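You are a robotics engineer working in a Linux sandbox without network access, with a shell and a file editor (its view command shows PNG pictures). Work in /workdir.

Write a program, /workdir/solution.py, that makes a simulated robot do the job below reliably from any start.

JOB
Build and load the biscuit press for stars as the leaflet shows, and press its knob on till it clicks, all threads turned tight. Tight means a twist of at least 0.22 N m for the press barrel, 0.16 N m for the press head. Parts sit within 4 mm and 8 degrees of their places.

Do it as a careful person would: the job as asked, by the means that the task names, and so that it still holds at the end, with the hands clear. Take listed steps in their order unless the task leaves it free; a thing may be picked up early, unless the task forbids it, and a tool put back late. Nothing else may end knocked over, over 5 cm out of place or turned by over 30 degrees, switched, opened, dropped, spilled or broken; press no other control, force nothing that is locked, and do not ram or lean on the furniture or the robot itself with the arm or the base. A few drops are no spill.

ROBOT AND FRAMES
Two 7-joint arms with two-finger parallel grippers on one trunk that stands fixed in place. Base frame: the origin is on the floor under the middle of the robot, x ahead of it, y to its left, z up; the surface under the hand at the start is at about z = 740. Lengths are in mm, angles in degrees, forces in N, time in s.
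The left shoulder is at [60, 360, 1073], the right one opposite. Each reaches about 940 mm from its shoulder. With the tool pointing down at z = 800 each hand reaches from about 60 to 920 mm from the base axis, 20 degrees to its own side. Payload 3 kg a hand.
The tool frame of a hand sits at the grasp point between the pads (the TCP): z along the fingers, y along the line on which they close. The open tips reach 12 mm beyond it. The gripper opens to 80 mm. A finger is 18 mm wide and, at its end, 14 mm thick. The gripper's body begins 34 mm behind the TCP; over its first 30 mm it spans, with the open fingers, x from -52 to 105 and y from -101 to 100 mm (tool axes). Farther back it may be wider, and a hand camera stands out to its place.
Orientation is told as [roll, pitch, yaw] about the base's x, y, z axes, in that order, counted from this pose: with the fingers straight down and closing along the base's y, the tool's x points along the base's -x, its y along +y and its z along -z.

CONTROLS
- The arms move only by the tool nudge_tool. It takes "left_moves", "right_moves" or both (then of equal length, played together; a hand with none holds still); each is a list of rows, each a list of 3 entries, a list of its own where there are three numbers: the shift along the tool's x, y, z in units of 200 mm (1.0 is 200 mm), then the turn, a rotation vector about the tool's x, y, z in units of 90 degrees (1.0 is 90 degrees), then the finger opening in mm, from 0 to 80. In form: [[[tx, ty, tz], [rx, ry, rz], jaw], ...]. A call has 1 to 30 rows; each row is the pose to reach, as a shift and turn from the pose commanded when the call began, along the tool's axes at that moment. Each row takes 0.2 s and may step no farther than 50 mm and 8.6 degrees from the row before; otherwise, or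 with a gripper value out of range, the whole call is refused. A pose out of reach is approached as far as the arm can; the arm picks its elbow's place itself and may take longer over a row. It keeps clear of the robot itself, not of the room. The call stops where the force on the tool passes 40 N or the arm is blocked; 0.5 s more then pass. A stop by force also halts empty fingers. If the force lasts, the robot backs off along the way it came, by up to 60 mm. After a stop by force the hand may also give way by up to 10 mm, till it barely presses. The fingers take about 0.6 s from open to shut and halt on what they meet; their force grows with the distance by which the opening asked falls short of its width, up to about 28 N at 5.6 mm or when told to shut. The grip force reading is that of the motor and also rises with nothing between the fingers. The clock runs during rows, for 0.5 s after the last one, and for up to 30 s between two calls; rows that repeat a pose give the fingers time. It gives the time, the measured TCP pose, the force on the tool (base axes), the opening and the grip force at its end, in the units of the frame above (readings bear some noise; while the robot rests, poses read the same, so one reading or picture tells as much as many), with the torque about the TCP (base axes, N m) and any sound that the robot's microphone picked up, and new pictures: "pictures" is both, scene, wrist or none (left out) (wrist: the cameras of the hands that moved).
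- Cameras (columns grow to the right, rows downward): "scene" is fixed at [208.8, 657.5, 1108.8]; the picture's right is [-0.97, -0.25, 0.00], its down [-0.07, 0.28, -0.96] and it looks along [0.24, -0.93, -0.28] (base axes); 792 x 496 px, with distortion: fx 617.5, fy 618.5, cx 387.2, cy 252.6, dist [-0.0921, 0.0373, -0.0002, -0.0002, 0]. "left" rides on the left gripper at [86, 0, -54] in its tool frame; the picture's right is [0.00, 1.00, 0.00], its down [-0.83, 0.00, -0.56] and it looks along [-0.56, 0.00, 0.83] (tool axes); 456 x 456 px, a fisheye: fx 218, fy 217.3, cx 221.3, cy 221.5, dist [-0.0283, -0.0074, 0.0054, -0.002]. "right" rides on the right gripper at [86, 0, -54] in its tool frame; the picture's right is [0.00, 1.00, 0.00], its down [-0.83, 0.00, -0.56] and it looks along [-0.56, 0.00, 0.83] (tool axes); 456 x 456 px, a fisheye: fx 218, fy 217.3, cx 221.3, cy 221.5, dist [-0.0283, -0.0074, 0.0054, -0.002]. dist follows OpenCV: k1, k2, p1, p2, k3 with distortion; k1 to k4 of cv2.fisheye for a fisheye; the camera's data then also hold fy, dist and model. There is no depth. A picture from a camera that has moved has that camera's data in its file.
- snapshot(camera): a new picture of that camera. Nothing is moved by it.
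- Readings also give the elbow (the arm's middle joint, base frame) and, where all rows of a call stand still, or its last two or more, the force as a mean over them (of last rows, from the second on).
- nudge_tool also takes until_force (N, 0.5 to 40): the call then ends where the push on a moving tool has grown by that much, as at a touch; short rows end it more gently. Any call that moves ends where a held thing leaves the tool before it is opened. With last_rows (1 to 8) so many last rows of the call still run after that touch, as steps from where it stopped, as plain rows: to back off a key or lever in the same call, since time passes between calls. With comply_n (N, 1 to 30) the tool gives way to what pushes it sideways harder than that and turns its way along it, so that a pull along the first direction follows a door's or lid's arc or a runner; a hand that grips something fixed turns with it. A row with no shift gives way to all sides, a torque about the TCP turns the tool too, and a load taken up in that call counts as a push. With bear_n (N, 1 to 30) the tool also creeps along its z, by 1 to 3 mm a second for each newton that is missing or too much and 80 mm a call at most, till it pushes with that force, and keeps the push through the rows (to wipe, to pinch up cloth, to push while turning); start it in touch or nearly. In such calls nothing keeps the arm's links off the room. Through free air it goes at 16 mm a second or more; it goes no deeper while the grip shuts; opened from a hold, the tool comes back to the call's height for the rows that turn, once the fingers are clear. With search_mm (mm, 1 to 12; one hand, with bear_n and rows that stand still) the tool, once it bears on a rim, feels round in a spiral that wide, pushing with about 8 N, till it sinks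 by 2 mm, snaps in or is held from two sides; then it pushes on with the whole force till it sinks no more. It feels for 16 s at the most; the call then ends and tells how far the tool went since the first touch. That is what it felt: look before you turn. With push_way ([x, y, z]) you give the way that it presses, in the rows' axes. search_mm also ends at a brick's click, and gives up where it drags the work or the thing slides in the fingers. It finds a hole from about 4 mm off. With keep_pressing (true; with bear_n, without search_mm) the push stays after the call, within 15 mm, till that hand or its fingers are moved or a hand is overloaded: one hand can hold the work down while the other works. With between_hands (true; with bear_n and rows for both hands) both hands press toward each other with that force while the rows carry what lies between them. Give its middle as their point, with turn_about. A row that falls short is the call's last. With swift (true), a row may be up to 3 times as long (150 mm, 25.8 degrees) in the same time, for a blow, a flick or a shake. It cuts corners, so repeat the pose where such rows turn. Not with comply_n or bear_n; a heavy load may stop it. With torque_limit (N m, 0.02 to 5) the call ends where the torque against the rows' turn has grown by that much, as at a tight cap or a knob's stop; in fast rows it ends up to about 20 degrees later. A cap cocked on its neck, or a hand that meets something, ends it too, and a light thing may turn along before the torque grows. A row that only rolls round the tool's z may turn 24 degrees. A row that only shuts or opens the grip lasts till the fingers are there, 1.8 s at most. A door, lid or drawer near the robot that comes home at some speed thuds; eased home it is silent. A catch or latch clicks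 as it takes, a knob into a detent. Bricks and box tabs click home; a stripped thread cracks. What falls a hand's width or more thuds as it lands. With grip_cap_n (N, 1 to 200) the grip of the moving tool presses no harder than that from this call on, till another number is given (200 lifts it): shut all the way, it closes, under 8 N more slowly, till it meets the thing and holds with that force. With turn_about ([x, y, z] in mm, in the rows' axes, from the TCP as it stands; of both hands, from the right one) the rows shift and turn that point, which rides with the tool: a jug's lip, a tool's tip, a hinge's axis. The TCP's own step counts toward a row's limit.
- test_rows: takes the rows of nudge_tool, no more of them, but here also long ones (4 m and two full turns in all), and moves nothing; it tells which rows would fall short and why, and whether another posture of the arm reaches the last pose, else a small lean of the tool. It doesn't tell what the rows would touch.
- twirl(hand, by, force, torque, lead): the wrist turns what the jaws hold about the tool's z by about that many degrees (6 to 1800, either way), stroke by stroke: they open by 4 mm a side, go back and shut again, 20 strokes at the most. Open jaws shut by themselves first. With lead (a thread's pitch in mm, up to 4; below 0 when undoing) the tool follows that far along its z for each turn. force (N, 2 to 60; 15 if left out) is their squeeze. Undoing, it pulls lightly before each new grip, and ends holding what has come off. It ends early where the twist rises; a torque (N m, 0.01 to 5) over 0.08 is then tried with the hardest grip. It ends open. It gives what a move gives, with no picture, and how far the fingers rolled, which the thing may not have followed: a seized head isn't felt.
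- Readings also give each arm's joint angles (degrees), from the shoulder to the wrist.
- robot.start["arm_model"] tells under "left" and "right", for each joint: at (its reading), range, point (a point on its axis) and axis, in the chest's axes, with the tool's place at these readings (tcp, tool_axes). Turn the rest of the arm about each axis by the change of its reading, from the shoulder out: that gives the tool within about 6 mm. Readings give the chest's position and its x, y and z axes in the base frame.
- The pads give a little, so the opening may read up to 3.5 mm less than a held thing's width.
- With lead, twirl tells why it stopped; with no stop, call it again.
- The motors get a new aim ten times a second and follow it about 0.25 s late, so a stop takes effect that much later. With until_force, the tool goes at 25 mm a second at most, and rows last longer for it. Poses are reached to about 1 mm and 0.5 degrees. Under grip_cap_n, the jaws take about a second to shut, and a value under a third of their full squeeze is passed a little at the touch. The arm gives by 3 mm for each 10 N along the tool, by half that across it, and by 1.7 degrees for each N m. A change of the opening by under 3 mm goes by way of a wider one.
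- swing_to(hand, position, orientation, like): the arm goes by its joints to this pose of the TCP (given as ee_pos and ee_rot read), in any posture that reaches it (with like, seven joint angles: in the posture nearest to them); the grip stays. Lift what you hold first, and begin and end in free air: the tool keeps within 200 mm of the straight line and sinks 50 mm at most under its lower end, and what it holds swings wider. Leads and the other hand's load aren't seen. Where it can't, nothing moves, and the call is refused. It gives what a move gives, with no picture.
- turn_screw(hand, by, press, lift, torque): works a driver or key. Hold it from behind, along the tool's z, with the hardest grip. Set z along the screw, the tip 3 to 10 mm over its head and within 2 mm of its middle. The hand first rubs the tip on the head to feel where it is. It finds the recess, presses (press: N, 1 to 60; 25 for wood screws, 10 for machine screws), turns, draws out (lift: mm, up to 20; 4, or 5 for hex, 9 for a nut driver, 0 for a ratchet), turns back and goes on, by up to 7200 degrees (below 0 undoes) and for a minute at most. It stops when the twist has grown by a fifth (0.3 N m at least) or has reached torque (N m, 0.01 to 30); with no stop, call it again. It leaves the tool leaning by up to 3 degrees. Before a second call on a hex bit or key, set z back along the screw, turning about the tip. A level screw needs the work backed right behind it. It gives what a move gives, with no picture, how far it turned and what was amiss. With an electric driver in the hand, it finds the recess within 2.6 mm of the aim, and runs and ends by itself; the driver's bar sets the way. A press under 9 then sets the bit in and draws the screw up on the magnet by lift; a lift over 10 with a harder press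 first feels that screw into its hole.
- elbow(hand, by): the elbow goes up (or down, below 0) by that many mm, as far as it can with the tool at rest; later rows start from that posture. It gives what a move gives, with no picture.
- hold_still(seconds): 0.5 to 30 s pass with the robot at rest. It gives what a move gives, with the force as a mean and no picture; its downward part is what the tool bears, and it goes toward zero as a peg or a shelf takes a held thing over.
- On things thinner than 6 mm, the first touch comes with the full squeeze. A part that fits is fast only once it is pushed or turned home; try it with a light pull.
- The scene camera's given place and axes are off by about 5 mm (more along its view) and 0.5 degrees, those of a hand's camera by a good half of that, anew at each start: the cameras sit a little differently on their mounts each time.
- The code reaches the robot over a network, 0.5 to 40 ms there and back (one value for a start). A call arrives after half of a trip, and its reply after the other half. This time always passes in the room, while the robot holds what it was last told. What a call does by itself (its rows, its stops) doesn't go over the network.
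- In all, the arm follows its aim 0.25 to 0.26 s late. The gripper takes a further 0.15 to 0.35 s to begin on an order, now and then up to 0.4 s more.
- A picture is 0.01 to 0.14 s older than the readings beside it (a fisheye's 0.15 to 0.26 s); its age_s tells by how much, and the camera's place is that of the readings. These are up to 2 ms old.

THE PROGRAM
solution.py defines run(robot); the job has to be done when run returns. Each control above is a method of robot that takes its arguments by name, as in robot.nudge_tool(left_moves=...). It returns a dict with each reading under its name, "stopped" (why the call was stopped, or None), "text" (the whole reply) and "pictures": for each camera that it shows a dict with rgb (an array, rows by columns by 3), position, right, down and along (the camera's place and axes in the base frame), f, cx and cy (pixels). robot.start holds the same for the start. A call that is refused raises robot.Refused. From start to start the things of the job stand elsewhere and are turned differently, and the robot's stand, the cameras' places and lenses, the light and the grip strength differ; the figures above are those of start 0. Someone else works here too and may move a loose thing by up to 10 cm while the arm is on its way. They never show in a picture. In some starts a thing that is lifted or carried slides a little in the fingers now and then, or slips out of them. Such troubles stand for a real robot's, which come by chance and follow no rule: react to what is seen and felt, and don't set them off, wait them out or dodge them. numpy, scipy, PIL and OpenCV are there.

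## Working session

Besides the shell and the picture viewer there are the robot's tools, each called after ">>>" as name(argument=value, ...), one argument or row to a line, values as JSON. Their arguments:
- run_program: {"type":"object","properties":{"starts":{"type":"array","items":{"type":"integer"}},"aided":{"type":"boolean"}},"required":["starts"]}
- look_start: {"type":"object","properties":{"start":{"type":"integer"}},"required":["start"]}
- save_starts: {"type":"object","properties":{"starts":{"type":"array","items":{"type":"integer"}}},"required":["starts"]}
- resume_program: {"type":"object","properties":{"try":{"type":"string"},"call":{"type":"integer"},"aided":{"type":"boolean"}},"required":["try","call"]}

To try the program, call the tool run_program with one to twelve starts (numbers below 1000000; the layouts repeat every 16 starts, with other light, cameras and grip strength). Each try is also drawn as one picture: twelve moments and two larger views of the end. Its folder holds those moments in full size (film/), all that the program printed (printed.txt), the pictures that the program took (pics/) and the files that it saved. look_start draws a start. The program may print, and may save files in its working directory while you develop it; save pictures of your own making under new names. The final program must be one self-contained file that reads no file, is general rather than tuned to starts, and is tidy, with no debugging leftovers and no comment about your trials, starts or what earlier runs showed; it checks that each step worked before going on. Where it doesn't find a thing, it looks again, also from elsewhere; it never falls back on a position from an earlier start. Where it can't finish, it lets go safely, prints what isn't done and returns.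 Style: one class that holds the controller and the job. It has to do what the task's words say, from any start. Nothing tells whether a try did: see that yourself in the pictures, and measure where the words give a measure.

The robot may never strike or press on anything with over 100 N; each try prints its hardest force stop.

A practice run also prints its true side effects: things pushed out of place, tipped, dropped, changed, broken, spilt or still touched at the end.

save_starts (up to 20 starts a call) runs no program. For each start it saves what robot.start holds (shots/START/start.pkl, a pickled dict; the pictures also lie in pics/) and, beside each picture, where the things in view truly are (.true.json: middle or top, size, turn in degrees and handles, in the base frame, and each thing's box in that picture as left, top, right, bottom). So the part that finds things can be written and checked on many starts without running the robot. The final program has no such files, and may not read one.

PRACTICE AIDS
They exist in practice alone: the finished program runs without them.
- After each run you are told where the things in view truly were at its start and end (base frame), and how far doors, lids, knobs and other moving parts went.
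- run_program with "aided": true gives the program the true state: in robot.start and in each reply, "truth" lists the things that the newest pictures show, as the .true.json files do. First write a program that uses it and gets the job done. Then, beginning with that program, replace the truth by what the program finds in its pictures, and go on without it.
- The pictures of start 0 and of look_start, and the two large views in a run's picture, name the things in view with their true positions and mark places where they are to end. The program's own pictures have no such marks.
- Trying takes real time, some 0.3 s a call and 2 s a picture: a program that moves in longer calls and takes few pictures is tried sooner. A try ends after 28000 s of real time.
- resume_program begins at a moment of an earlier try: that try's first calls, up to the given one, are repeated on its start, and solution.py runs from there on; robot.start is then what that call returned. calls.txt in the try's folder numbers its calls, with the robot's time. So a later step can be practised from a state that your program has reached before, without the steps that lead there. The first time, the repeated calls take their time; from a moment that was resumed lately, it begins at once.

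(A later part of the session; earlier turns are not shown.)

```bash
cd /workdir; cat src/00_head.py src/05_init.py src/10_geo.py src/20_vis.py src/22_find.py
```

```text
"""Build and load the biscuit press for stars, as its leaflet shows.

Lengths are in mm, angles in degrees, forces in N and twists in N m. Every
part is a stack of round pieces, found by matching its outline in the pictures
of the hand cameras. A solid is (centre, frame, size, rounding), with size
(radius, half length) for a cylinder and three half edges for a box.
"""
from functools import partial
from itertools import product
from types import SimpleNamespace as Record

import cv2
import numpy as np
from scipy import ndimage
from scipy.spatial.transform import Rotation

UP = np.array([0.0, 0.0, 1.0])
TOOL_DOWN = np.diag([-1.0, 1.0, -1.0])
HANDS = {'left': 1, 'right': -1}
TABLE, BOARD, DISC_RACK = 740.0, 750.0, 758.0
OPEN, SHUT, FINGERTIP = 80.0, 0.0, 12.0
PARKED = {'left': np.array([400.0, 520.0, 1060.0]), 'right': np.array([560.0, -390.0, 1040.0])}

# log(red / green) and log(green / blue), counted from those of the table's wood
HUES = {'wood': (0, 0), 'teal': (-.42, -.42), 'green': (-.47, .14), 'pink': (.21, -.42), 'red': (.8, -.22),
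        'rose': (.5, -.29), 'yellow': (.03, .7), 'blue': (-.64, -.76), 'purple': (.1, -.92),
        'pale': (-.19, -.32)}

# pieces: (radius, bottom, top, rounding); rims: (radius, height, the end it is seen from);
# tilts: how the part can come to rest; grips: (height over the foot, depth beyond the TCP), the best first;
# slant: the best angle between the fingers and the part's axis
DISC = dict(pieces=[(24.5, 0, 6, 2)], rims=[], tilts=[0, 55], grips=[(4.5, 10.5)], slant=0)
DOUGH = dict(pieces=[(20.5, 0, 40, 3.6)], rims=[], tilts=[0, 90], grips=[(31, 5)], slant=0)
SHAPES = {
    'star disc': Record(hues=['yellow'], **DISC),
    'cross disc': Record(hues=['blue'], **DISC),
    'bar disc': Record(hues=['purple'], **DISC),
    'green dough': Record(hues=['green'], **DOUGH),
    'pink dough': Record(hues=['pink'], **DOUGH),
    'head': Record(hues=['red', 'rose'], pieces=[(29, 0, 18, 1), (11, 18, 26, 1)],
                   rims=[(6.7, 26, 1), (9.3, 11.6, -1)], tilts=[0, 90, 156, 180],
                   grips=[(13.3, 4.4), (9, 4)], slant=45),
    'knob': Record(hues=['dark'], pieces=[(12, 0, 16, .5), (18, 16, 26, 1.5), (13, 24, 30, 3)], rims=[],
                   tilts=[0, 70, 125, 180], grips=[(21, 4), (21, 8)], slant=0),
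    'barrel': Record(hues=['pale'], pieces=[(25, 0, 110, .5)], rims=[],
                     tilts=[0, 90], grips=[(97, 2), (75, 5), (45, 5), (13, 2)], slant=0),
    'piston': Record(hues=['pale'], pieces=[(21, 0, 12, .5), (6, 12, 85, .5), (4, 85, 97, .5)], rims=[(21, 12, 1)],
                     tilts=[0, 100], grips=[(74, 2), (55, 7), (6, 4)], slant=0),
    'ring': Record(hues=['pale'], pieces=[(29, 0, 24, .5)], rims=[(29, 24, 1)],
                   tilts=[0], grips=[(17, 3)], slant=0),
    'body': Record(hues=['pale', 'green', 'pink', 'yellow'], pieces=[(29, 0, 24, .5), (25, 24, 124, .5)],
                   rims=[(29, 24, 1), (25, 124, 1)], tilts=[0, 90], grips=[(111, 2), (85, 5), (13, 4)], slant=0),
}

# The leaflet's order. Heights of a part's foot over the press's: where it is above all that it could meet,
# below which it has surely entered, where it comes to rest, and where it ends when screwed or pressed home.
SEATS = {
    'star disc': Record(inner=True, mouth=24, entered=21, rest=8, home=8),
    'barrel': Record(inner=False, mouth=24, entered=22, rest=20, home=14),
    'green dough': Record(inner=True, mouth=124, entered=112, rest=14, home=14),
    'pink dough': Record(inner=True, mouth=124, entered=112, rest=54, home=54),
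    'piston': Record(inner=True, mouth=124, entered=100, rest=94, home=94),
    'head': Record(inner=False, mouth=191, entered=121, rest=118, home=112),
    'knob': Record(inner=False, mouth=191, entered=186, rest=179, home=179),
}
PITCH = 3.0
MIDDLE, MEETING_PLACE = np.array([500.0, 0.0]), np.array([500.0, 0.0, 960.0])
TWISTS = {'barrel': 0.36, 'head': 0.30}
LEAFLET = Record(width=420, length=328, lean=36)
CELL = 4.0
GRID = np.stack(np.meshgrid(np.arange(240, 1300, CELL), np.arange(-900, 760, CELL), indexing='ij'), -1)


class BiscuitPress:
    """The controller of both arms, and the job."""

    def __init__(self, robot):
        self.robot, self.state = robot, robot.start
        self.jaws = dict.fromkeys(HANDS, OPEN)
        self.held = dict.fromkeys(HANDS)  # each hand's load, in tool axes
        self.mount = {hand: np.zeros(6) for hand in HANDS}
        self.awkward = {hand: [] for hand in HANDS}  # poses that an arm failed to get to
        self.wood, self.last_view = {}, {}
        self.parts, self.lost = {}, {}
        self.base, self.troubles = 'ring', 0
        self.table, self.boards, self.leaflet = None, [], []
        self.room = [self.box([-2000, -2000, 0], [2000, 2000, TABLE])]
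        self.trunk = [self.box([-200, -300, 0], [115, 300, 1150])]
        self.body_points = self.surface_points(self.body_solids(), 12)

    # ------------------------------------------------------------ geometry

    @staticmethod
    def unit(v):
        return v / np.maximum(np.linalg.norm(v, axis=-1, keepdims=True), 1e-9)

    @staticmethod
    def turn(degrees):
        """The rotation matrix of a rotation vector."""
        return Rotation.from_rotvec(degrees, degrees=True).as_matrix()

    @staticmethod
    def angle(a, b):
        return np.degrees(np.arctan2(np.linalg.norm(np.cross(a, b), axis=-1), np.sum(a * b, -1)))

    def swing(self, a, b):
        """The shortest rotation vector that takes direction a to b."""
        return self.unit(np.cross(a, b) + 1e-7 * np.cross(a, [1, 2, 0])) * self.angle(a, b)

    def level(self, azimuth):
        return self.turn(np.multiply.outer(azimuth, UP))[..., 0]

    def aim(self, azimuth, tilt):
        """Tool axes with the fingers tilted towards an azimuth; the camera is on top if tilt > 0."""
        return self.turn((azimuth + 180) * UP) @ self.turn([0, tilt, 0]) @ TOOL_DOWN

    @staticmethod
    def length(name):
        return SHAPES[name].pieces[-1][2]

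    def part(self, name, centre, axis=UP):
        return Record(name=name, centre=np.array(centre, float), axis=self.unit(np.array(axis, float)))

    def standing(self, name, place, foot):
        return self.part(name, [place[0], place[1], foot + self.length(name) / 2])

    def moved(self, part, position, axes):
        """A part given in a frame, told in that frame's parent."""
        return self.part(part.name, position + axes @ part.centre, axes @ part.axis)

    def relative(self, part, position, axes):
        return self.moved(part, -axes.T @ position, axes.T)

    def along(self, part, height):
        """The point on a part's axis at a height over its foot."""
        return part.centre + part.axis * (height - self.length(part.name) / 2)

    def lowest(self, part):
        slant = np.hypot(*part.axis[:2])
        return min(self.along(part, end)[2] - (radius - edge) * slant - edge
                   for radius, bottom, top, edge in SHAPES[part.name].pieces for end in (bottom + edge, top - edge))

    def solids(self, part):
        frame = self.turn(self.swing(UP, part.axis))
        return [(self.along(part, (bottom + top) / 2), frame, np.array([radius, (top - bottom) / 2]), edge)
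                for radius, bottom, top, edge in SHAPES[part.name].pieces]

    @staticmethod
    def box(low, high, frame=np.eye(3), origin=0.0):
        low, high = np.array(low, float), np.array(high, float)
        return origin + frame @ (low + high) / 2, frame, np.abs(high - low) / 2, 0.0

    @staticmethod
    def placed(solids, position, axes):
        return [(position + axes @ centre, axes @ frame, size, edge) for centre, frame, size, edge in solids]

    @staticmethod
    def distance(solids, points):
        """The signed distance of each point from the nearest solid."""
        nearest = np.full(points.shape[:-1], 1e4)
        for centre, frame, size, edge in solids:
            q = np.abs((points - centre) @ frame)
            if len(size) == 2:
                q = np.stack([np.hypot(q[..., 0], q[..., 1]), q[..., 2]], -1)
            q = q - size + edge
            nearest = np.minimum(nearest, np.linalg.norm(np.maximum(q, 0), axis=-1) + np.minimum(q.max(-1), 0) - edge)
        return nearest

    # ------------------------------------------------------------ pictures

    def read_picture(self, hand, picture, position, axes, width):
        """A view: the picture, its camera, each pixel's share of each hue and the pixels free of the hand."""
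        rgb = cv2.GaussianBlur(picture['rgb'].astype(np.float32), (0, 0), 0.6)
        log = np.log(rgb + 4)
        hue, light = np.dstack([log[..., 0] - log[..., 1], log[..., 1] - log[..., 2]]), log.mean(2)
        view = Record(hand=hand, picture=picture, rgb=rgb, position=position, axes=axes)
        self.place_camera(view)
        view.free = self.free_pixels(view, width)
        if hand not in self.wood:
            seen = hue[(view.free > 0) & (hue[..., 0] > 0.05) & (light > 3.3)]
            self.wood[hand] = np.array([np.median(seen[:, 0]), np.percentile(seen[:, 1], 75)])
            for _ in range(5):
                self.wood[hand] = np.median(seen[np.linalg.norm(seen - self.wood[hand], axis=1) < 0.08], 0)
        far = np.array([((hue - np.float32(self.wood[hand] + own)) ** 2).sum(-1) for own in HUES.values()])
        share = np.exp((far.min(0) - far) / 0.025)
        hues = dict(zip(HUES, share / share.sum(0)))
        ground = (far[:2].min(0) < 0.008) & (view.free > 0)
        usual = np.median(light[ground if ground.sum() > 300 else view.free > 0])
        dark = np.clip((usual - light - 0.4) / 0.25, 0, 1)
        hues.update(dark=hues['pale'] * dark, pale=hues['pale'] * (1 - dark), ground=ground)
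        view.hues = {name: np.uint8(255 * share) for name, share in hues.items()}
        return view

    def place_camera(self, view):
        """Correct the given camera pose by what is known of the camera's seat on its mount."""
        given = np.array([view.picture[key] for key in ('right', 'down', 'along')], float).T
        view.eye = np.array(view.picture['position'], float) + given @ self.mount[view.hand][:3]
        view.frame = given @ self.turn(self.mount[view.hand][3:])

    @staticmethod
    def project(view, points):
        q, lens = (points - view.eye) @ view.frame, view.picture
        radius = np.maximum(np.hypot(q[..., 0], q[..., 1]), 1e-9)
        off = np.minimum(np.arctan2(radius, q[..., 2]), 1.5)
        scale = off * np.polyval([*lens['dist'][::-1], 1], off * off) / radius
        return np.stack([lens['f'] * q[..., 0] * scale + lens['cx'], lens['fy'] * q[..., 1] * scale + lens['cy']], -1)

    @staticmethod
    def sample(image, pixels):
        grid = pixels.reshape(len(pixels), -1, 2).astype(np.float32)
        return cv2.remap(image, grid, None, cv2.INTER_LINEAR).reshape(pixels.shape[:-1] + image.shape[2:])

    def mask(self, view, solids):
        """1 where a picture is clear of some solids, else 0."""
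        hidden = np.zeros(view.rgb.shape[:2], np.uint8)
        for solid in solids:
            pixels = self.project(view, self.surface_points([solid], 30))
            cv2.fillConvexPoly(hidden, cv2.convexHull(pixels.round().astype(np.int32)), 1)
        return 1 - cv2.dilate(hidden, np.ones((7, 7))).astype(np.float32)

    def free_pixels(self, view, width):
        free = self.mask(view, self.placed(self.finger_solids(width), view.position, view.axes))
        rows, columns = np.indices(free.shape)
        palm = self.project(view, view.position + np.linspace([19, -130, -33], [19, 130, -33], 27) @ view.axes.T)
        inside = np.hypot(columns - view.picture['cx'], rows - view.picture['cy']) < len(free) / 2 - 12
        return free * inside * (rows < np.interp(columns, *palm.T) - 4)

    def finger_solids(self, width):
        return [self.box([-thick, side * (width / 2 + inner), back], [thick, side * (width / 2 + outer), front])
                for side in (-1, 1)
                for thick, inner, outer, back, front in ((9, 0, 14, -10, 12), (10, 2, 21, -20, -8),
                                                         (11, 6, 28, -36, -18))]

    def outline(self, part, eye, spacing):
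        """Points on the edges that a part shows to a camera, their outward normals, and which are on its contour."""
        shape, foot = SHAPES[part.name], self.along(part, 0)
        near = self.unit(np.cross(np.cross(part.axis, eye - foot) + 1e-6, part.axis))
        frame = np.array([near, np.cross(part.axis, near), part.axis])
        eye = frame @ (eye - foot)
        marks = []  # azimuth, radius, height, the end it is on, rounding, piece
        for index, (radius, bottom, top, edge) in enumerate(shape.pieces):
            radius, bottom, top = radius - edge, bottom + edge, top - edge
            graze = np.arccos(radius / max(eye[0], radius))
            round_ = np.linspace(-np.pi, np.pi, int(6.3 * radius / spacing) + 4, endpoint=False)
            for height, end in ((bottom, -1), (top, 1)):
                shown = (np.abs(round_) > graze) == (end * (eye[2] - height) > 0)
                marks += [(azimuth, radius, height, end, edge, index) for azimuth in round_[shown]]
            count = int((top - bottom) * eye[0] / np.linalg.norm(eye) / spacing) if graze else 0
            marks += [(way * graze, radius, height, 0, edge, index)
                      for way in (-1, 1) for height in np.linspace(bottom, top, count + 2)[1:-1]]
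        for radius, height, end in shape.rims:
            if end * (eye[2] - height) >= 0:
                round_ = np.linspace(-np.pi, np.pi, int(6.3 * radius / spacing) + 4, endpoint=False)
                marks += [(azimuth, radius, height, 1e-3, 0, -1) for azimuth in round_]
        azimuth, radius, height, end, edge, piece = np.array(marks).T
        out = np.stack([np.cos(azimuth), np.sin(azimuth), 0 * azimuth], 1)
        points = radius[:, None] * out + height[:, None] * UP
        ray = self.unit(points - eye)
        normals = self.unit(np.cross(np.where(end[:, None] == 0, UP, np.cross(UP, out)), ray))
        normals *= np.sign(np.sum(normals * (out + end[:, None] * UP), 1, keepdims=True))
        points += edge[:, None] * normals
        shown = np.ones(len(points), bool)
        for index, (radius, bottom, top, edge) in enumerate(shape.pieces if len(shape.pieces) > 1 else ()):
            levels = np.linspace(bottom + edge / 2, top - edge / 2, int(top - bottom) // 3 + 2)
            slope = ray[:, :2] / np.copysign(np.maximum(np.abs(ray[:, 2:]), 0.1), ray[:, 2:])
            passing = points[:, None, :2] + slope[:, None] * (levels - points[:, 2:])[..., None]
            shown &= (piece == index) | (piece < 0) | (np.linalg.norm(passing, axis=-1).min(1) > radius + 0.5)
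        return foot + points[shown] @ frame, normals[shown] @ frame, piece[shown] >= 0

    @staticmethod
    def evidence(view, hues):
        """How much each pixel looks like one of some hues, from 0 to 1."""
        return sum(view.hues[hue] for hue in hues) * np.float32(1 / 255)

    def edges(self, part, view, reach):
        """Outline points and normals, the shift in mm to the picture's edge within reach pixels, and a weight."""
        points, normals, contour = self.outline(part, view.eye, 2.0)
        pixel = np.linalg.norm(points - view.eye, axis=1) / view.picture['f']
        steps = np.arange(-reach - 3, reach + 3.1, 0.5)
        pixels = self.project(view, points[:, None] + normals[:, None] * (pixel[:, None] * steps)[..., None])
        rgb, like = self.sample(view.rgb, pixels), self.sample(self.evidence(view, SHAPES[part.name].hues), pixels)
        own = self.unit((rgb * like[..., None] ** 2).sum((0, 1)))
        change = (rgb[:, 2:] - rgb[:, :-2])[:, 4:-4] / np.sqrt(rgb.mean((1, 2)) + 10)[:, None, None]
        slope = np.linalg.norm(change - 0.85 * (change @ own)[..., None] * own, axis=-1)
        contrast = np.clip(like[:, :-10] + like[:, 2:-8] - like[:, 8:-2] - like[:, 10:], 0, 2) / 2
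        liking = np.sqrt(slope) * (0.2 + contrast) * np.exp(-0.5 * (steps[5:-5] / reach) ** 2)
        peak = (slope[:, 1:-1] >= slope[:, :-2]) & (slope[:, 1:-1] > slope[:, 2:])
        best, rows = (liking[:, 1:-1] * peak).argmax(1) + 1, np.arange(len(points))
        before, top, after = (slope[rows, best + k] for k in (-1, 0, 1))
        shift = steps[5:-5][best] + 0.25 * np.clip((after - before) / np.maximum(2 * top - before - after, 1e-6), -1, 1)
        seen = self.sample(view.free, pixels[:, len(steps) // 2]) > 0.99
        weight = peak.any(1) * np.clip(top / 0.5, 0, 1) * np.where(contour, 0.2 + 0.8 * contrast[rows, best], 1)
        return Record(points=points[seen], normals=normals[seen], shift=(shift * pixel)[seen],
                      pixel=pixel[seen], weight=weight[seen])

    def fit(self, parts, views, play, lean, frame=np.eye(3), reaches=(6, 4, 3, 2, 2), mounts=False):
        """Move parts (and, if asked, the camera mounts) till their outlines lie on the pictures' edges.

        play and lean tell how far they may shift along the frame's axes and tilt about them.
        """
        first = [self.part(part.name, part.centre, part.axis) for part in parts]
        parts = [self.part(part.name, part.centre, part.axis) for part in parts]
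        size = 6 * len(parts) + 12
        stiff = np.r_[np.tile(np.r_[np.ones(3) * play, np.ones(3) * lean], len(parts)), np.tile([3] * 3 + [0.4] * 3, 2)] ** -2.0
        for reach in reaches:
            rows, shifts, weights = [], [], []
            for (index, part), view in product(enumerate(parts), views):
                edge = self.edges(part, view, reach)
                row, at = np.zeros((len(edge.shift), size)), size - 9 - 3 * HANDS[view.hand]
                row[:, 6 * index:6 * index + 3] = edge.normals @ frame
                row[:, 6 * index + 3:6 * index + 6] = np.radians(np.cross(edge.points - part.centre, edge.normals)) @ frame
                if mounts:
                    row[:, at:at + 3] = -edge.normals @ view.frame
                    row[:, at + 3:at + 6] = -np.radians(np.cross(edge.points - view.eye, edge.normals)) @ view.frame
                rows.append(row / edge.pixel[:, None])
                shifts.append(edge.shift / edge.pixel)
                weights.append(edge.weight)
            owner = np.repeat(np.repeat(np.arange(len(parts)), len(views)), [len(row) for row in rows])
            rows, shifts, weights = np.concatenate(rows), np.concatenate(shifts), np.concatenate(weights)
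            gone = np.concatenate([np.r_[(new.centre - old.centre) @ frame, self.swing(old.axis, new.axis) @ frame]
                                   for old, new in zip(first, parts)] + [self.mount[hand] for hand in HANDS])
            step = np.zeros(size)
            for scale in (reach / 2, reach / 3, reach / 4):
                trust = weights / (1 + ((shifts - rows @ step) / scale) ** 2) ** 2
                step = np.linalg.solve((rows.T * trust) @ rows + np.diag(stiff), (rows.T * trust) @ shifts - stiff * gone)
            for index, part in enumerate(parts):
                part.centre = part.centre + frame @ step[6 * index:6 * index + 3]
                part.axis = self.turn(frame @ step[6 * index + 3:6 * index + 6]) @ part.axis
                mine = owner == index
                part.support = np.sum((weights * np.exp(-((shifts - rows @ step) / 0.8) ** 2))[mine])
                part.match = part.support / (mine.sum() + 10)
            if mounts:
                for hand, change in zip(HANDS, step[-12:].reshape(2, 6)):
                    self.mount[hand] = self.mount[hand] + change
                for view in views:
                    self.place_camera(view)
        return parts

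    # ------------------------------------------------------------ finding things

    def chart(self, views, hues, height, grid=GRID, hidden=()):
        """The share of some hues over a level plane, near views counting most and hidden solids not at all."""
        points = np.dstack([grid, np.full(grid.shape[:2], height)]).astype(np.float32)
        total, weights = 0, 1e-3
        for view in views:
            pixels, image = self.project(view, points), self.evidence(view, hues) * self.mask(view, hidden)
            weight = self.sample(view.free, pixels) * (300 / np.linalg.norm(points - view.eye, axis=-1)) ** 2
            total, weights = total + weight * self.sample(image, pixels), weights + weight
        return total / weights

    def map_room(self, views):
        """Find the table with the walls along it, the boards and the leaflet."""
        def patches(hue, height):
            mask = ndimage.binary_opening(self.chart(views, [hue], height) > 0.6, np.ones((3, 3)))
            labels, count = ndimage.label(mask)
            return sorted((GRID[labels == k + 1] for k in range(count)), key=len, reverse=True)

        table = np.concatenate([patch for patch in patches('ground', TABLE) if len(patch) * CELL ** 2 > 2e4])
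        self.table = low, high = np.percentile(table, [0.05, 99.95], axis=0)
        walls = [self.box([-2000, -2000, 0], [2000, low[1], 3000]), self.box([high[0], -2000, 0], [3000, 2000, 3000])]
        self.boards = []
        for patch in patches('teal', BOARD):
            if len(patch) * CELL ** 2 > 1e4:
                centre, size, yaw = cv2.minAreaRect(patch.astype(np.float32))
                half = np.array(size) / 2 + CELL
                self.boards.append(self.box([*-half, TABLE], [*half, BOARD], self.turn(yaw * UP), [*centre, 0]))

        paper = self.chart(views, ['pale', 'dark'], TABLE)
        cells = np.stack(np.meshgrid(*[np.arange(-70, 71) * CELL] * 2, [0], indexing='ij'), -1)[:, :, 0]
        found = []
        for yaw in range(-30, 31, 2):
            deep, wide = np.abs(cells @ self.turn(yaw * UP) - [15, 0, 0]).T[:2].swapaxes(1, 2)
            inside = (deep < 15) & (wide < LEAFLET.width / 2)
            around = ~inside & (np.abs((cells @ self.turn(yaw * UP))[..., 0]) < 30) & (wide < LEAFLET.width / 2 + 30)
            score = cv2.filter2D(paper, -1, inside / inside.sum() - around / around.sum())
            score[((GRID < low) | (GRID > high - [100, 0])).any(-1)] = 0
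            found.append((score.max(), yaw, GRID.reshape(-1, 2)[score.argmax()]))
        score, yaw, foot = max(found, key=lambda entry: entry[0])
        if score > 0.4:
            frame, foot, side = self.turn(yaw * UP), np.array([*foot, TABLE]), LEAFLET.width / 2 + 5
            self.leaflet = [self.box([-2, -side, 0], [12, side, LEAFLET.length], frame @ self.turn([0, LEAFLET.lean, 0]), foot),
                            self.box([0, -side, 0], [220, side, 3], frame, foot)]
        self.room[1:] = walls + self.boards + self.leaflet

    def on_axis(self, part, within=20):
        """Whether a part is on, in or over the press."""
        return np.linalg.norm((part.centre - self.parts[self.base].centre)[:2]) < within

    def together(self, name):
        """The names of a part and, if it is the press's foot, of all that is on or in it."""
        if name != self.base or name not in self.parts:
            return [name]
        return [part.name for part in self.parts.values() if self.on_axis(part)]

    def rivals(self, name):
        """The solids of all the other parts."""
        own = self.together(name)
        return [solid for part in self.parts.values() if part.name not in own for solid in self.solids(part)]

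    def taken(self, name, points):
        """Which points are too near other things to belong to a part. A disc may lie on or against another part."""
        return (self.distance(self.rivals(name), points) < (-6 if 'disc' in name else 6)) | (
            self.distance(self.leaflet, points) < 10)

    def seeds(self, name, views, near):
        """Places on the table where the pictures show a spot of the part's colour."""
        wanted = ((GRID > self.table[0] + [10, 40]) & (GRID < self.table[1] - 40)).all(-1)
        if near is not None:
            wanted &= np.linalg.norm(GRID - near[:2], axis=-1) < 160
        if not wanted.any():
            return []
        window = ndimage.find_objects(ndimage.binary_dilation(wanted, iterations=12).astype(int))[0]
        grid, radius = GRID[window], max(piece[0] for piece in SHAPES[name].pieces)
        points = np.dstack([grid, np.full(grid.shape[:2], TABLE + 15)])
        chart = self.chart(views, SHAPES[name].hues, TABLE + 18, grid, self.leaflet)
        unwanted = ~wanted[window] | self.taken(name, points) | (self.distance(self.leaflet, points) < 20)
        chart[unwanted] = 0
        disc = cv2.getStructuringElement(cv2.MORPH_ELLIPSE, (2 * int(radius / CELL) + 1,) * 2)
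        chart = cv2.filter2D(chart, -1, disc / disc.sum()) - 0.7 * cv2.blur(chart, (25, 25))
        peaks = (chart == ndimage.maximum_filter(chart, 13)) & (chart > 0.04) & ~unwanted
        return grid[peaks][np.argsort(-chart[peaks])][:6]

    def resting(self, name, place):
        """The ways in which a part can rest on the table at a place."""
        for tilt in SHAPES[name].tilts:
            for azimuth in range(0, 180 if self.two_ended(name) and tilt == 90 else 360, 15 if self.length(name) > 50 else 45):
                part = self.part(name, [*place, 0], self.turn(tilt * self.level(azimuth)) @ UP)
                yield self.part(name, [*place, TABLE - self.lowest(part)], part.axis)
                if tilt % 180 == 0:
                    break

    @staticmethod
    def two_ended(name):
        return len(SHAPES[name].pieces) == 1 and name != 'ring'

    def slide(self, part, views, offsets):
        """The offset at which the part's colour ends best at its outline, and how well."""
        total, count = 0, 10
        for view in views:
            points, normals, _ = self.outline(part, view.eye, 5.0)
            points = np.concatenate([points - 2.5 * normals, points + 3.5 * normals])
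            pixels = self.project(view, points)
            slopes = np.stack([self.project(view, points + axis) - pixels for axis in np.eye(3)], 1)
            pixels = pixels + (offsets @ slopes.swapaxes(0, 1).reshape(3, -1)).reshape(len(offsets), -1, 2)
            inner, outer = np.split(self.sample(self.evidence(view, SHAPES[part.name].hues), pixels), 2, 1)
            free = np.minimum(*np.split(self.sample(view.free, pixels), 2, 1))
            total, count = total + ((inner - outer) * free).sum(1), count + free.sum(1)
        best = np.argmax(total / count)
        return (total / count)[best], self.part(part.name, part.centre + offsets[best], part.axis)

    def nearest_views(self, views, point, count):
        seeing = [view for view in views if self.sample(view.free, self.project(view, point[None]))[0] > 0.5]
        return sorted(seeing, key=lambda view: np.linalg.norm(view.eye - point))[:count]

    def weigh(self, guess, views):
        """Fit a guess to some views. Its match counts less if it floats or is sunk into something."""
        part = self.fit([guess], views, (10, 10, 5), 10, reaches=(4, 3, 2, 2))[0]
        gap = self.distance(self.room, self.surface_points(self.solids(part), 5)).min()
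        part.match *= 0.5 + 0.5 * np.exp(-(gap / 8) ** 2) if gap < 0 or 'disc' not in part.name else 1
        return part

    def refine(self, part, views):
        """Tip a part this way and that as long as it matches better, since it may lean on something."""
        nearby = np.array(list(product(np.arange(-6.0, 7, 2), repeat=3)))
        for _ in range(4):
            axes = self.turn(9 * self.level(np.arange(0, 360, 60))) @ UP @ self.turn(self.swing(UP, part.axis)).T
            tipped = sorted((self.slide(self.part(part.name, part.centre, axis), views, nearby)
                             for axis in [part.axis, *axes]), key=lambda entry: -entry[0])
            best = max((self.weigh(guess, views) for _, guess in tipped[:3]), key=lambda fitted: fitted.match)
            if best.match < part.match + 0.04:
                break
            part = best
        return part

    def search(self, name, views, near=None):
        """The best match for a loose part in some views, or None if none is good."""
        span = np.arange(-1, 1.01, 0.1) * max(20, self.length(name) / 2.6)
        grounds = np.array([TABLE, BOARD, DISC_RACK][:2 + ('disc' in name)])
        offsets, guesses = np.array(list(product(span, span, grounds - TABLE))), []
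        for place in self.seeds(name, views, near):
            seeing = self.nearest_views(views, np.array([*place, TABLE + 20]), 4)
            if len(seeing) > 1:
                guesses += [self.slide(part, seeing, offsets) + (seeing,) for part in self.resting(name, place)]
        found = []
        for _, guess, seeing in sorted(guesses, key=lambda entry: -entry[0]):
            if len(found) < 10 and not self.taken(name, guess.centre) and all(
                    np.linalg.norm(guess.centre - old.centre) > 12 or self.angle(guess.axis, old.axis) > 20
                    for _, _, old in found):
                found.append((self.weigh(guess, seeing), seeing, guess))
        found = sorted(found, key=lambda entry: -entry[0].match)[:3]
        parts = [self.refine(part, seeing) if found[0][0].match < 0.55 else part for part, seeing, _ in found]
        return max((part for part in parts if part.match > 0.24), key=lambda part: part.match, default=None)
```

```bash
cd /workdir; cat src/30_arm.py src/40_look.py
```

```text
    # ------------------------------------------------------------ the arms' shape and reach

    def body_solids(self):
        """The hand without its fingers, in tool axes."""
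        return [self.box([-19, -101, -60], [19, 101, -34]), self.box([-28, -101, -105], [28, 101, -60]),
                self.box([-52, -17, -84], [-28, 17, -44]), self.box([-30, 0, -150], [30, 90, -105]),
                self.box([-15, -14, -14], [15, 14, 14], self.turn([0, 50, 0]), [88, 0, -67]),
                self.box([-32, -9, -6], [32, 9, 6], self.turn([0, -23, 0]), [52, 0, -84])]

    @staticmethod
    def surface_points(solids, spacing):
        points = []
        for centre, frame, size, _ in solids:
            half = size if len(size) == 3 else size[[0, 0, 1]]
            grid = np.array(list(product(*(np.linspace(-1, 1, int(2 * h / spacing) + 2) for h in half))))
            grid = grid[np.abs(grid).max(1) == 1]
            if len(size) == 2:
                grid[:, :2] *= (np.abs(grid[:, :2]).max(1) / np.maximum(np.hypot(*grid[:, :2].T), 1e-9))[:, None]
            points.append(centre + grid * half @ frame.T)
        return np.concatenate(points)

    def posture(self, hand, position, axes):
        """Elbow, wrist and the least margin to a joint's end (about in degrees) with the elbow up."""
        mirror = np.array([1, -HANDS[hand], 1])
        shoulder, tool = np.array([60, -360, 1073]), axes * mirror[:, None] * mirror
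        flange = position * mirror - 207 * tool[..., 2]
        crank = self.unit(shoulder + 300 * UP - flange)
        for _ in range(5):
            wrist = flange + 88 * crank
            span = np.linalg.norm(wrist - shoulder, axis=-1, keepdims=True)
            way = (wrist - shoulder) / span
            hinge = self.unit(np.cross(UP, way))
            foot = np.clip((327 ** 2 - 393 ** 2 + span ** 2) / (2 * span), -327, 327)
            elbow = shoulder + foot * way + np.sqrt(327 ** 2 - foot ** 2) * np.cross(way, hinge)
            forearm = self.unit(wrist - elbow)
            forearm = self.unit(forearm + 0.215 * np.cross(hinge, forearm))
            pivot = self.unit(np.cross(forearm, tool[..., 2]))
            crank = np.cross(pivot, tool[..., 2])
        bend = self.angle(forearm, tool[..., 2])
        spin = np.degrees(np.arctan2(-np.sum(crank * tool[..., 1], -1), np.sum(crank * tool[..., 0], -1)))
        margin = np.min([164 - self.angle(hinge, pivot), 164 - np.abs((spin + 225) % 360 - 180), 170 - bend,
                         2 * (bend - 8), 716 - span[..., 0], span[..., 0] - 230], 0)
        return elbow * mirror, wrist * mirror, margin

    def limbs(self, hand, position, axes):
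        """Balls (centres, radii) that fill the arm from the hand to the elbow."""
        elbow, wrist, _ = self.posture(hand, position, axes)
        flange = position - np.outer([150, 180, 210, 240], axes[:, 2])
        return np.concatenate([flange, np.linspace(wrist, elbow, 8)]), np.array([50] * 4 + [62] * 6 + [85, 105])

    def obstacles(self, hand, but=None, parked=False):
        """The room, the trunk, the parts but one, and the other arm as it is now or as it will be when parked."""
        other, parts = self.other(hand), [part for part in self.parts.values() if part.name != but]
        if self.held[other] and not parked:
            parts.append(self.load(other))
        pose, width = ((PARKED[other], TOOL_DOWN), OPEN) if parked else (self.pose(other), self.reading(other, 'width'))
        things = [solid for part in parts for solid in self.solids(part)]
        return self.room + self.trunk + things + self.arm_solids(other, *pose, width)

    def arm_solids(self, hand, position, axes, width):
        balls = [(centre, np.eye(3), np.full(3, radius), radius) for centre, radius in zip(*self.limbs(hand, position, axes))]
        return balls + self.placed(self.body_solids() + self.finger_solids(width), position, axes)

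    def gaps(self, hand, poses, width, solids, load=None):
        """The least gap between each solid and the arm, with its load, over some poses."""
        shape = [self.body_points, self.surface_points(self.finger_solids(width), 7)]
        shape = np.concatenate(shape + ([self.surface_points(self.solids(load), 10)] if load else []))
        least = np.full(len(solids), np.inf)
        for position, axes in poses:
            centres, radii = self.limbs(hand, position, axes)
            points = position + shape @ axes.T
            for index, solid in enumerate(solids):
                gap = self.distance([solid], np.r_[centres, [position - 60 * axes[:, 2]]]) - np.r_[radii, 200]
                near = self.distance([solid], points).min() if gap[-1] < 40 else gap[-1]
                least[index] = min(least[index], gap[:-1].min(), near)
        return least

    def clearance(self, hand, poses, width, solids, load=None):
        return self.gaps(hand, poses, width, solids, load).min()

    def margins(self, hand, positions, axes):
        """How easily an arm takes some poses; each earlier failure near a pose counts against it."""
        margin = self.posture(hand, positions, axes)[2]
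        for failed in self.awkward[hand]:
            margin = np.where(self.apart((positions, axes), failed) < 100, np.minimum(margin, 35) - 22, margin)
        return margin

    def margin(self, hand, poses):
        return self.margins(hand, *map(np.array, zip(*poses))).min()

    def apart(self, one, other):
        """The distance between two poses, a degree counting as 4 mm."""
        return np.linalg.norm(one[0] - other[0], axis=-1) + 4 * self.angle(one[1].swapaxes(-1, -2), other[1].T).max(-1)

    # ------------------------------------------------------------ moving

    @staticmethod
    def other(hand):
        return 'left' if hand == 'right' else 'right'

    def reading(self, hand, what):
        return np.array(self.state[f'{hand}_{what}'], float)

    def pose(self, hand):
        axes = Rotation.from_euler('xyz', self.reading(hand, 'ee_rot'), degrees=True).as_matrix()
        return self.reading(hand, 'ee_pos'), axes @ TOOL_DOWN

    def load(self, hand):
        """Where a hand's load is now."""
        return self.moved(self.held[hand], *self.pose(hand))

    def line(self, start, end, step=40.0, long_way=False):
        """Poses from one pose to another, with the fingers' tilt and their spin changing evenly."""
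        tilts = [self.swing(-UP, axes[:, 2]) for _, axes in (start, end)]
        flat = [self.turn(-tilt) @ axes for tilt, (_, axes) in zip(tilts, (start, end))]
        spin = Rotation.from_matrix(flat[1] @ flat[0].T).as_rotvec(degrees=True)[2]
        spin -= long_way * np.copysign(360, spin)
        count = 1 + int(max(np.linalg.norm(end[0] - start[0]) / step, (abs(spin) + np.linalg.norm(tilts[1] - tilts[0])) / 8))
        return [(start[0] + (end[0] - start[0]) * t,
                 self.turn(tilts[0] + (tilts[1] - tilts[0]) * t) @ self.turn(spin * t * UP) @ flat[0])
                for t in np.arange(1, count + 1) / count]

    def rows(self, hand, poses):
        position, axes = self.pose(hand)
        return {hand + '_moves': [[(axes.T @ (p - position) / 200).tolist(),
                                   (Rotation.from_matrix(axes.T @ a).as_rotvec(degrees=True) / 90).tolist(),
                                   float(self.jaws[hand])] for p, a in poses]}

    def nudge(self, hand, poses, may_stop=None, **options):
        """Play some poses. Returns whether they were ended early for a reason that was allowed for."""
        for first in range(0, len(poses), 20):
            batch = poses[first:first + 20]
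            if first:
                batch = self.line(self.pose(hand), batch[0]) + batch[1:]
            self.state = self.robot.nudge_tool(**self.rows(hand, batch), **options)
            if self.held[hand] and (self.reading(hand, 'width') < 4 or 'left the tool' in str(self.state['stopped'])):
                name = self.held[hand].name
                self.lost[name], self.held[hand] = self.load(hand), None
                raise LookupError(f'the {name} slipped out of the fingers')
            if self.state['stopped']:
                if options.keys() & {'until_force', 'torque_limit'} or may_stop and may_stop in self.state['stopped']:
                    return True
                raise LookupError(f'the {hand} arm was {self.state["stopped"]}')
        return False

    def move(self, hand, position, axes=None, step=40.0, **options):
        start = self.pose(hand)
        return self.nudge(hand, self.line(start, (position, start[1] if axes is None else axes), step), **options)

    def shift(self, hand, offset, step=40.0, **options):
        return self.move(hand, self.pose(hand)[0] + offset, None, step, **options)

    def settle(self, hand, position, axes, within=0.4):
        """Close in on a pose until the readings agree with it."""
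        for _ in range(5):
            now = self.pose(hand)
            if np.linalg.norm(now[0] - position) < within and self.angle(now[1].T, axes.T).max() < 0.5:
                return
            self.move(hand, now[0] + 0.85 * (position - now[0]), axes, 15)
        self.check_arrival(hand, (position, axes), 9)

    def check_arrival(self, hand, goal, within):
        if self.apart(self.pose(hand), goal) > within:
            self.awkward[hand].append(goal)
            raise LookupError(f'the {hand} arm fell short')

    def set_jaws(self, hand, opening):
        self.jaws[hand] = opening
        self.nudge(hand, [self.pose(hand)] * 2)

    def route(self, hand, goal):
        """Poses that lead to a goal by the lowest way that is clear of everything and easy on the wrist."""
        start, solids, load = self.pose(hand), self.obstacles(hand), self.held[hand]
        width = max(self.reading(hand, 'width'), self.jaws[hand])
        enough_gap = 30 if load else 20
        enough_margin = 30 if self.angle(start[1][:, 2], goal[1][:, 2]) > 40 else 5
        ways = []
        for height in np.arange(min(start[0][2], goal[0][2]), 1110, 25):
            rise, fall = ((np.maximum(position, [-np.inf, -np.inf, height]), axes) for position, axes in (start, goal))
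            via = (rise[0] + fall[0]) / 2, self.turn(self.swing(start[1][:, 2], -UP)) @ start[1]
            across = [first + self.line(then, fall, long_way=long_way)
                      for first, then in (([], rise), (self.line(rise, via), via)) for long_way in (False, True)]
            across = max(across, key=lambda poses: min(self.margin(hand, poses), 30) - 0.2 * len(poses))
            lack = max(enough_margin - self.margin(hand, across), 0)
            lack += 3 * max(enough_gap - self.clearance(hand, across[:-1] or across, width, solids, load), 0)
            ways.append((lack, self.line(start, rise, 30) + across + self.line(fall, goal, 30)))
            if not lack:
                break
        poses = min(ways, key=lambda way: way[0])[1]
        ends = self.clearance(hand, [start, goal], width, solids, load)
        if self.clearance(hand, poses, width, solids, load) < min(ends - 2, 2):
            self.awkward[hand].append(goal)
            raise LookupError(f'the {hand} arm has no clear way')
        return poses

    def travel(self, hand, position, axes):
        """Go to a pose through free air, and mind the elbow on the way, the more often the nearer it is to a wall."""
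        goal = np.array(position, float), axes
        for _ in range(2):
            poses, blocked = self.route(hand, goal), False
            while poses and not blocked:
                count = 4 if self.distance(self.room, self.reading(hand, 'elbow')) < 175 else 12
                batch, poses = poses[:count], poses[count:]
                blocked = self.nudge(hand, self.line(self.pose(hand), batch[0]) + batch[1:], may_stop='blocked')
                self.raise_elbow(hand)
            if self.apart(self.pose(hand), goal) < 25:
                break
        self.check_arrival(hand, goal, 25)

    def raise_elbow(self, hand):
        """Bring the elbow back to the top of its swing if it has sagged, or strayed towards a wall."""
        elbow, top = self.reading(hand, 'elbow'), self.posture(hand, *self.pose(hand))[0]
        if top[2] - elbow[2] > 25 or self.distance(self.room, elbow) < min(self.distance(self.room, top) - 12, 150):
            self.state = self.robot.elbow(hand=hand, by=max(float(top[2] - elbow[2]), 30))

    def park(self, hand):
        if self.apart(self.pose(hand), (PARKED[hand], TOOL_DOWN)) > 30:
            self.travel(hand, PARKED[hand], TOOL_DOWN)

    def look(self, hand):
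        """A view from a hand's camera. What the hand holds is masked; view.load is a view without that mask."""
        self.nudge(hand, [self.pose(hand)], pictures='wrist')
        view = self.read_picture(hand, self.state['pictures'][hand], *self.pose(hand), self.reading(hand, 'width'))
        other = self.other(hand)
        if np.linalg.norm(self.pose(other)[0] - view.position) < 200:
            solids = self.body_solids() + self.finger_solids(self.reading(other, 'width'))
            view.free = view.free * self.mask(view, self.placed(solids, *self.pose(other)))
        if self.held[hand]:
            view.load = Record(**vars(view))
            view.free = view.free * self.mask(view, self.solids(self.load(hand)))
        self.last_view[hand] = view
        return view

    # ------------------------------------------------------------ looking

    def survey(self):
        """Views of the whole table from above."""
        views = []
        for hand, side in HANDS.items():
            self.park(self.other(hand))
            for x, y in ((430, 330), (660, 330), (660, 90), (430, 90)):
                self.travel(hand, [x, y * side, 1000 + 50 * bool(self.held[hand] or self.base == 'body')], TOOL_DOWN)
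                views.append(self.look(hand))
        return views

    def bearing(self, hand, point):
        """The azimuth of a point as seen from a shoulder."""
        return np.degrees(np.arctan2(point[1] - 360 * HANDS[hand], point[0] - 60))

    def look_at(self, hand, point, offset, swivel=0, tilt=0):
        """A view with the point at about an offset in tool axes, from the nearest pose that is clear and in reach."""
        self.park(self.other(hand))
        solids, home = self.obstacles(hand), 180 + self.bearing(hand, point)
        changes = product((0, 30, -30, 60, -60), (0, -20, 20, -35), (0, 30, 60, 100, 150))
        for more, lean, back in sorted(changes, key=lambda change: np.abs(change) @ [1, 2.5, 1]):
            axes = self.aim(home - HANDS[hand] * (swivel + more), tilt + lean)
            pose = point - axes @ (offset + back * UP), axes
            if self.margin(hand, [pose]) > 12 and self.clearance(hand, [pose], OPEN, solids, self.held[hand]) > 20:
                self.travel(hand, *pose)
                return self.look(hand)
        raise LookupError(f'the {hand} hand has no place to look from')

    def close_views(self, hand, part, height=55):
        top = np.array([*part.centre[:2], 2 * part.centre[2] - self.lowest(part)])
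        return [self.look_at(hand, top, (25, side, height)) for side in (-45, 45)]

    def shows(self, view, part):
        """How well a view bears out a part's pose."""
        return self.fit([part], [view], 1, 1, reaches=(3, 2))[0].match

    def note(self, part):
        """Remember where a part is. What is on the press goes with its foot."""
        for name in self.together(part.name):
            if name != part.name:
                self.parts[name].centre[:2] += (part.centre - self.parts[part.name].centre)[:2]
        if part.name == 'barrel':
            part.axis = part.axis * np.copysign(1, part.axis @ self.barrel_way(part))
        self.parts[part.name] = part
        self.lost.pop(part.name, None)
        return part

    def barrel_way(self, barrel):
        """Roughly where the barrel's top points. Its ends look alike, but only the top takes the head.

        It lies as it lay before, or with its foot towards the place from which it has toppled.
        """
        board = min(self.boards, key=lambda board: self.distance([board], barrel.centre), default=[barrel.centre])
        before = self.lost.get('barrel') or self.parts.get('barrel') or self.part('barrel', board[0])
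        level = [1, 1, abs(barrel.axis[2]) > 0.8]
        return (before.axis + (barrel.centre - before.centre) / 150) * level

    def guides(self):
        """The parts by which the press is seen, the best first."""
        parts = [self.parts[name] for name in ('head', self.base) if name in self.together(self.base)]
        return [self.standing(part.name, part.centre, self.lowest(part)) for part in parts]

    def sight_press(self, views):
        """Correct the press's place by some views; a flat view tells little of its range. Returns whether they show it."""
        for guide in self.guides():
            seen = self.fit([guide], views, (3, 3, 0.01), 0.01, reaches=(5, 4, 3, 2, 2))[0]
            print('       sight', seen.name, seen.centre - guide.centre, round(seen.match, 2))  # dev
            if seen.match > 0.17:
                ray = self.unit(seen.centre - views[0].eye)
                place = seen.centre - max(1 - 3 * ray[2] ** 2, 0) * ((seen.centre - guide.centre) @ ray) * ray
                self.note(self.standing(self.base, place, self.ground(place)))
                return True
        return False

    def nearest_hand(self, point, at_work='right'):
        return at_work if point[1] * HANDS[at_work] > -50 else self.other(at_work)

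    def locate(self, name, hand=None):
        """Find a part by two close views: where it was last seen, else from higher up, else anywhere on the table."""
        misses = int(name in self.lost)
        if misses:
            self.parts[name] = self.standing(name, self.lost[name].centre, TABLE)
        for _ in range(7):
            if name not in self.parts or misses == 2:
                found, misses = self.search(name, self.survey()), 0
                if not found:
                    continue
                self.note(found)
            old = self.parts[name]
            views = self.close_views(hand or self.nearest_hand(old.centre), old, 150 if misses else 55)
            part = self.search(name, views, old.centre)
            if part:
                self.note(part)
                steady = min(self.shows(view, part) for view in views) > 0.5 * part.match
                if steady and not misses and np.linalg.norm(part.centre - old.centre) < 30:
                    self.check_neighbours(part, views)
                    return part, views
            misses = 0 if part else misses + 1
        raise RuntimeError(f'the {name} is nowhere to be seen')

    def check_neighbours(self, part, views):
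        """Look for the things round a part again if they aren't where they were."""
        inside = set(self.together(self.base)) - {self.base}
        for name, other in list(self.parts.items()):
            if name != part.name and name not in inside and np.linalg.norm(other.centre - part.centre) < 260:
                if self.fit([other], views, 3, 3, reaches=(4, 3, 2))[0].match < 0.2:
                    found = self.search(name, views, other.centre)
                    if found and found.match > 0.35:
                        self.note(found)

    def take_stock(self):
        """Map the room, find the parts, and learn from the coloured ones how the cameras sit on their mounts."""
        views = self.survey()
        self.map_room(views)
        self.find_all(views)
        for hand, side in HANDS.items():
            for _ in range(3):
                mark = min(self.marks(), key=lambda part: np.linalg.norm(part.centre[:2] - [500, 150 * side]))
                close = [self.look_at(hand, mark.centre, *way) for way in
                         (((0, -40, 130), 0, 25), ((10, 30, 100), -80, 20), ((20, 0, 70), 0, 0),
                          ((40, -30, 110), 80, -20), ((10, 0, 100), 160, 20))]
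                marks = self.fit(self.marks(), views + close, 10, 5, reaches=(8, 6, 4, 3, 2, 2), mounts=True)
                self.parts.update((part.name, part) for part in marks)
                if min(self.shows(view, self.parts[mark.name]) for view in close) > 0.3:
                    views += close
                    break
                self.locate(mark.name, hand)
        self.find_all(views[:8], [part.name for part in marks])

    def marks(self):
        return [part for name, part in self.parts.items() if not {'pale', 'dark'} & set(SHAPES[name].hues)]

    def find_all(self, views, known=()):
        for name in SHAPES:
            found = name != 'body' and name not in known and self.search(name, views)
            if found:
                self.note(found)
```

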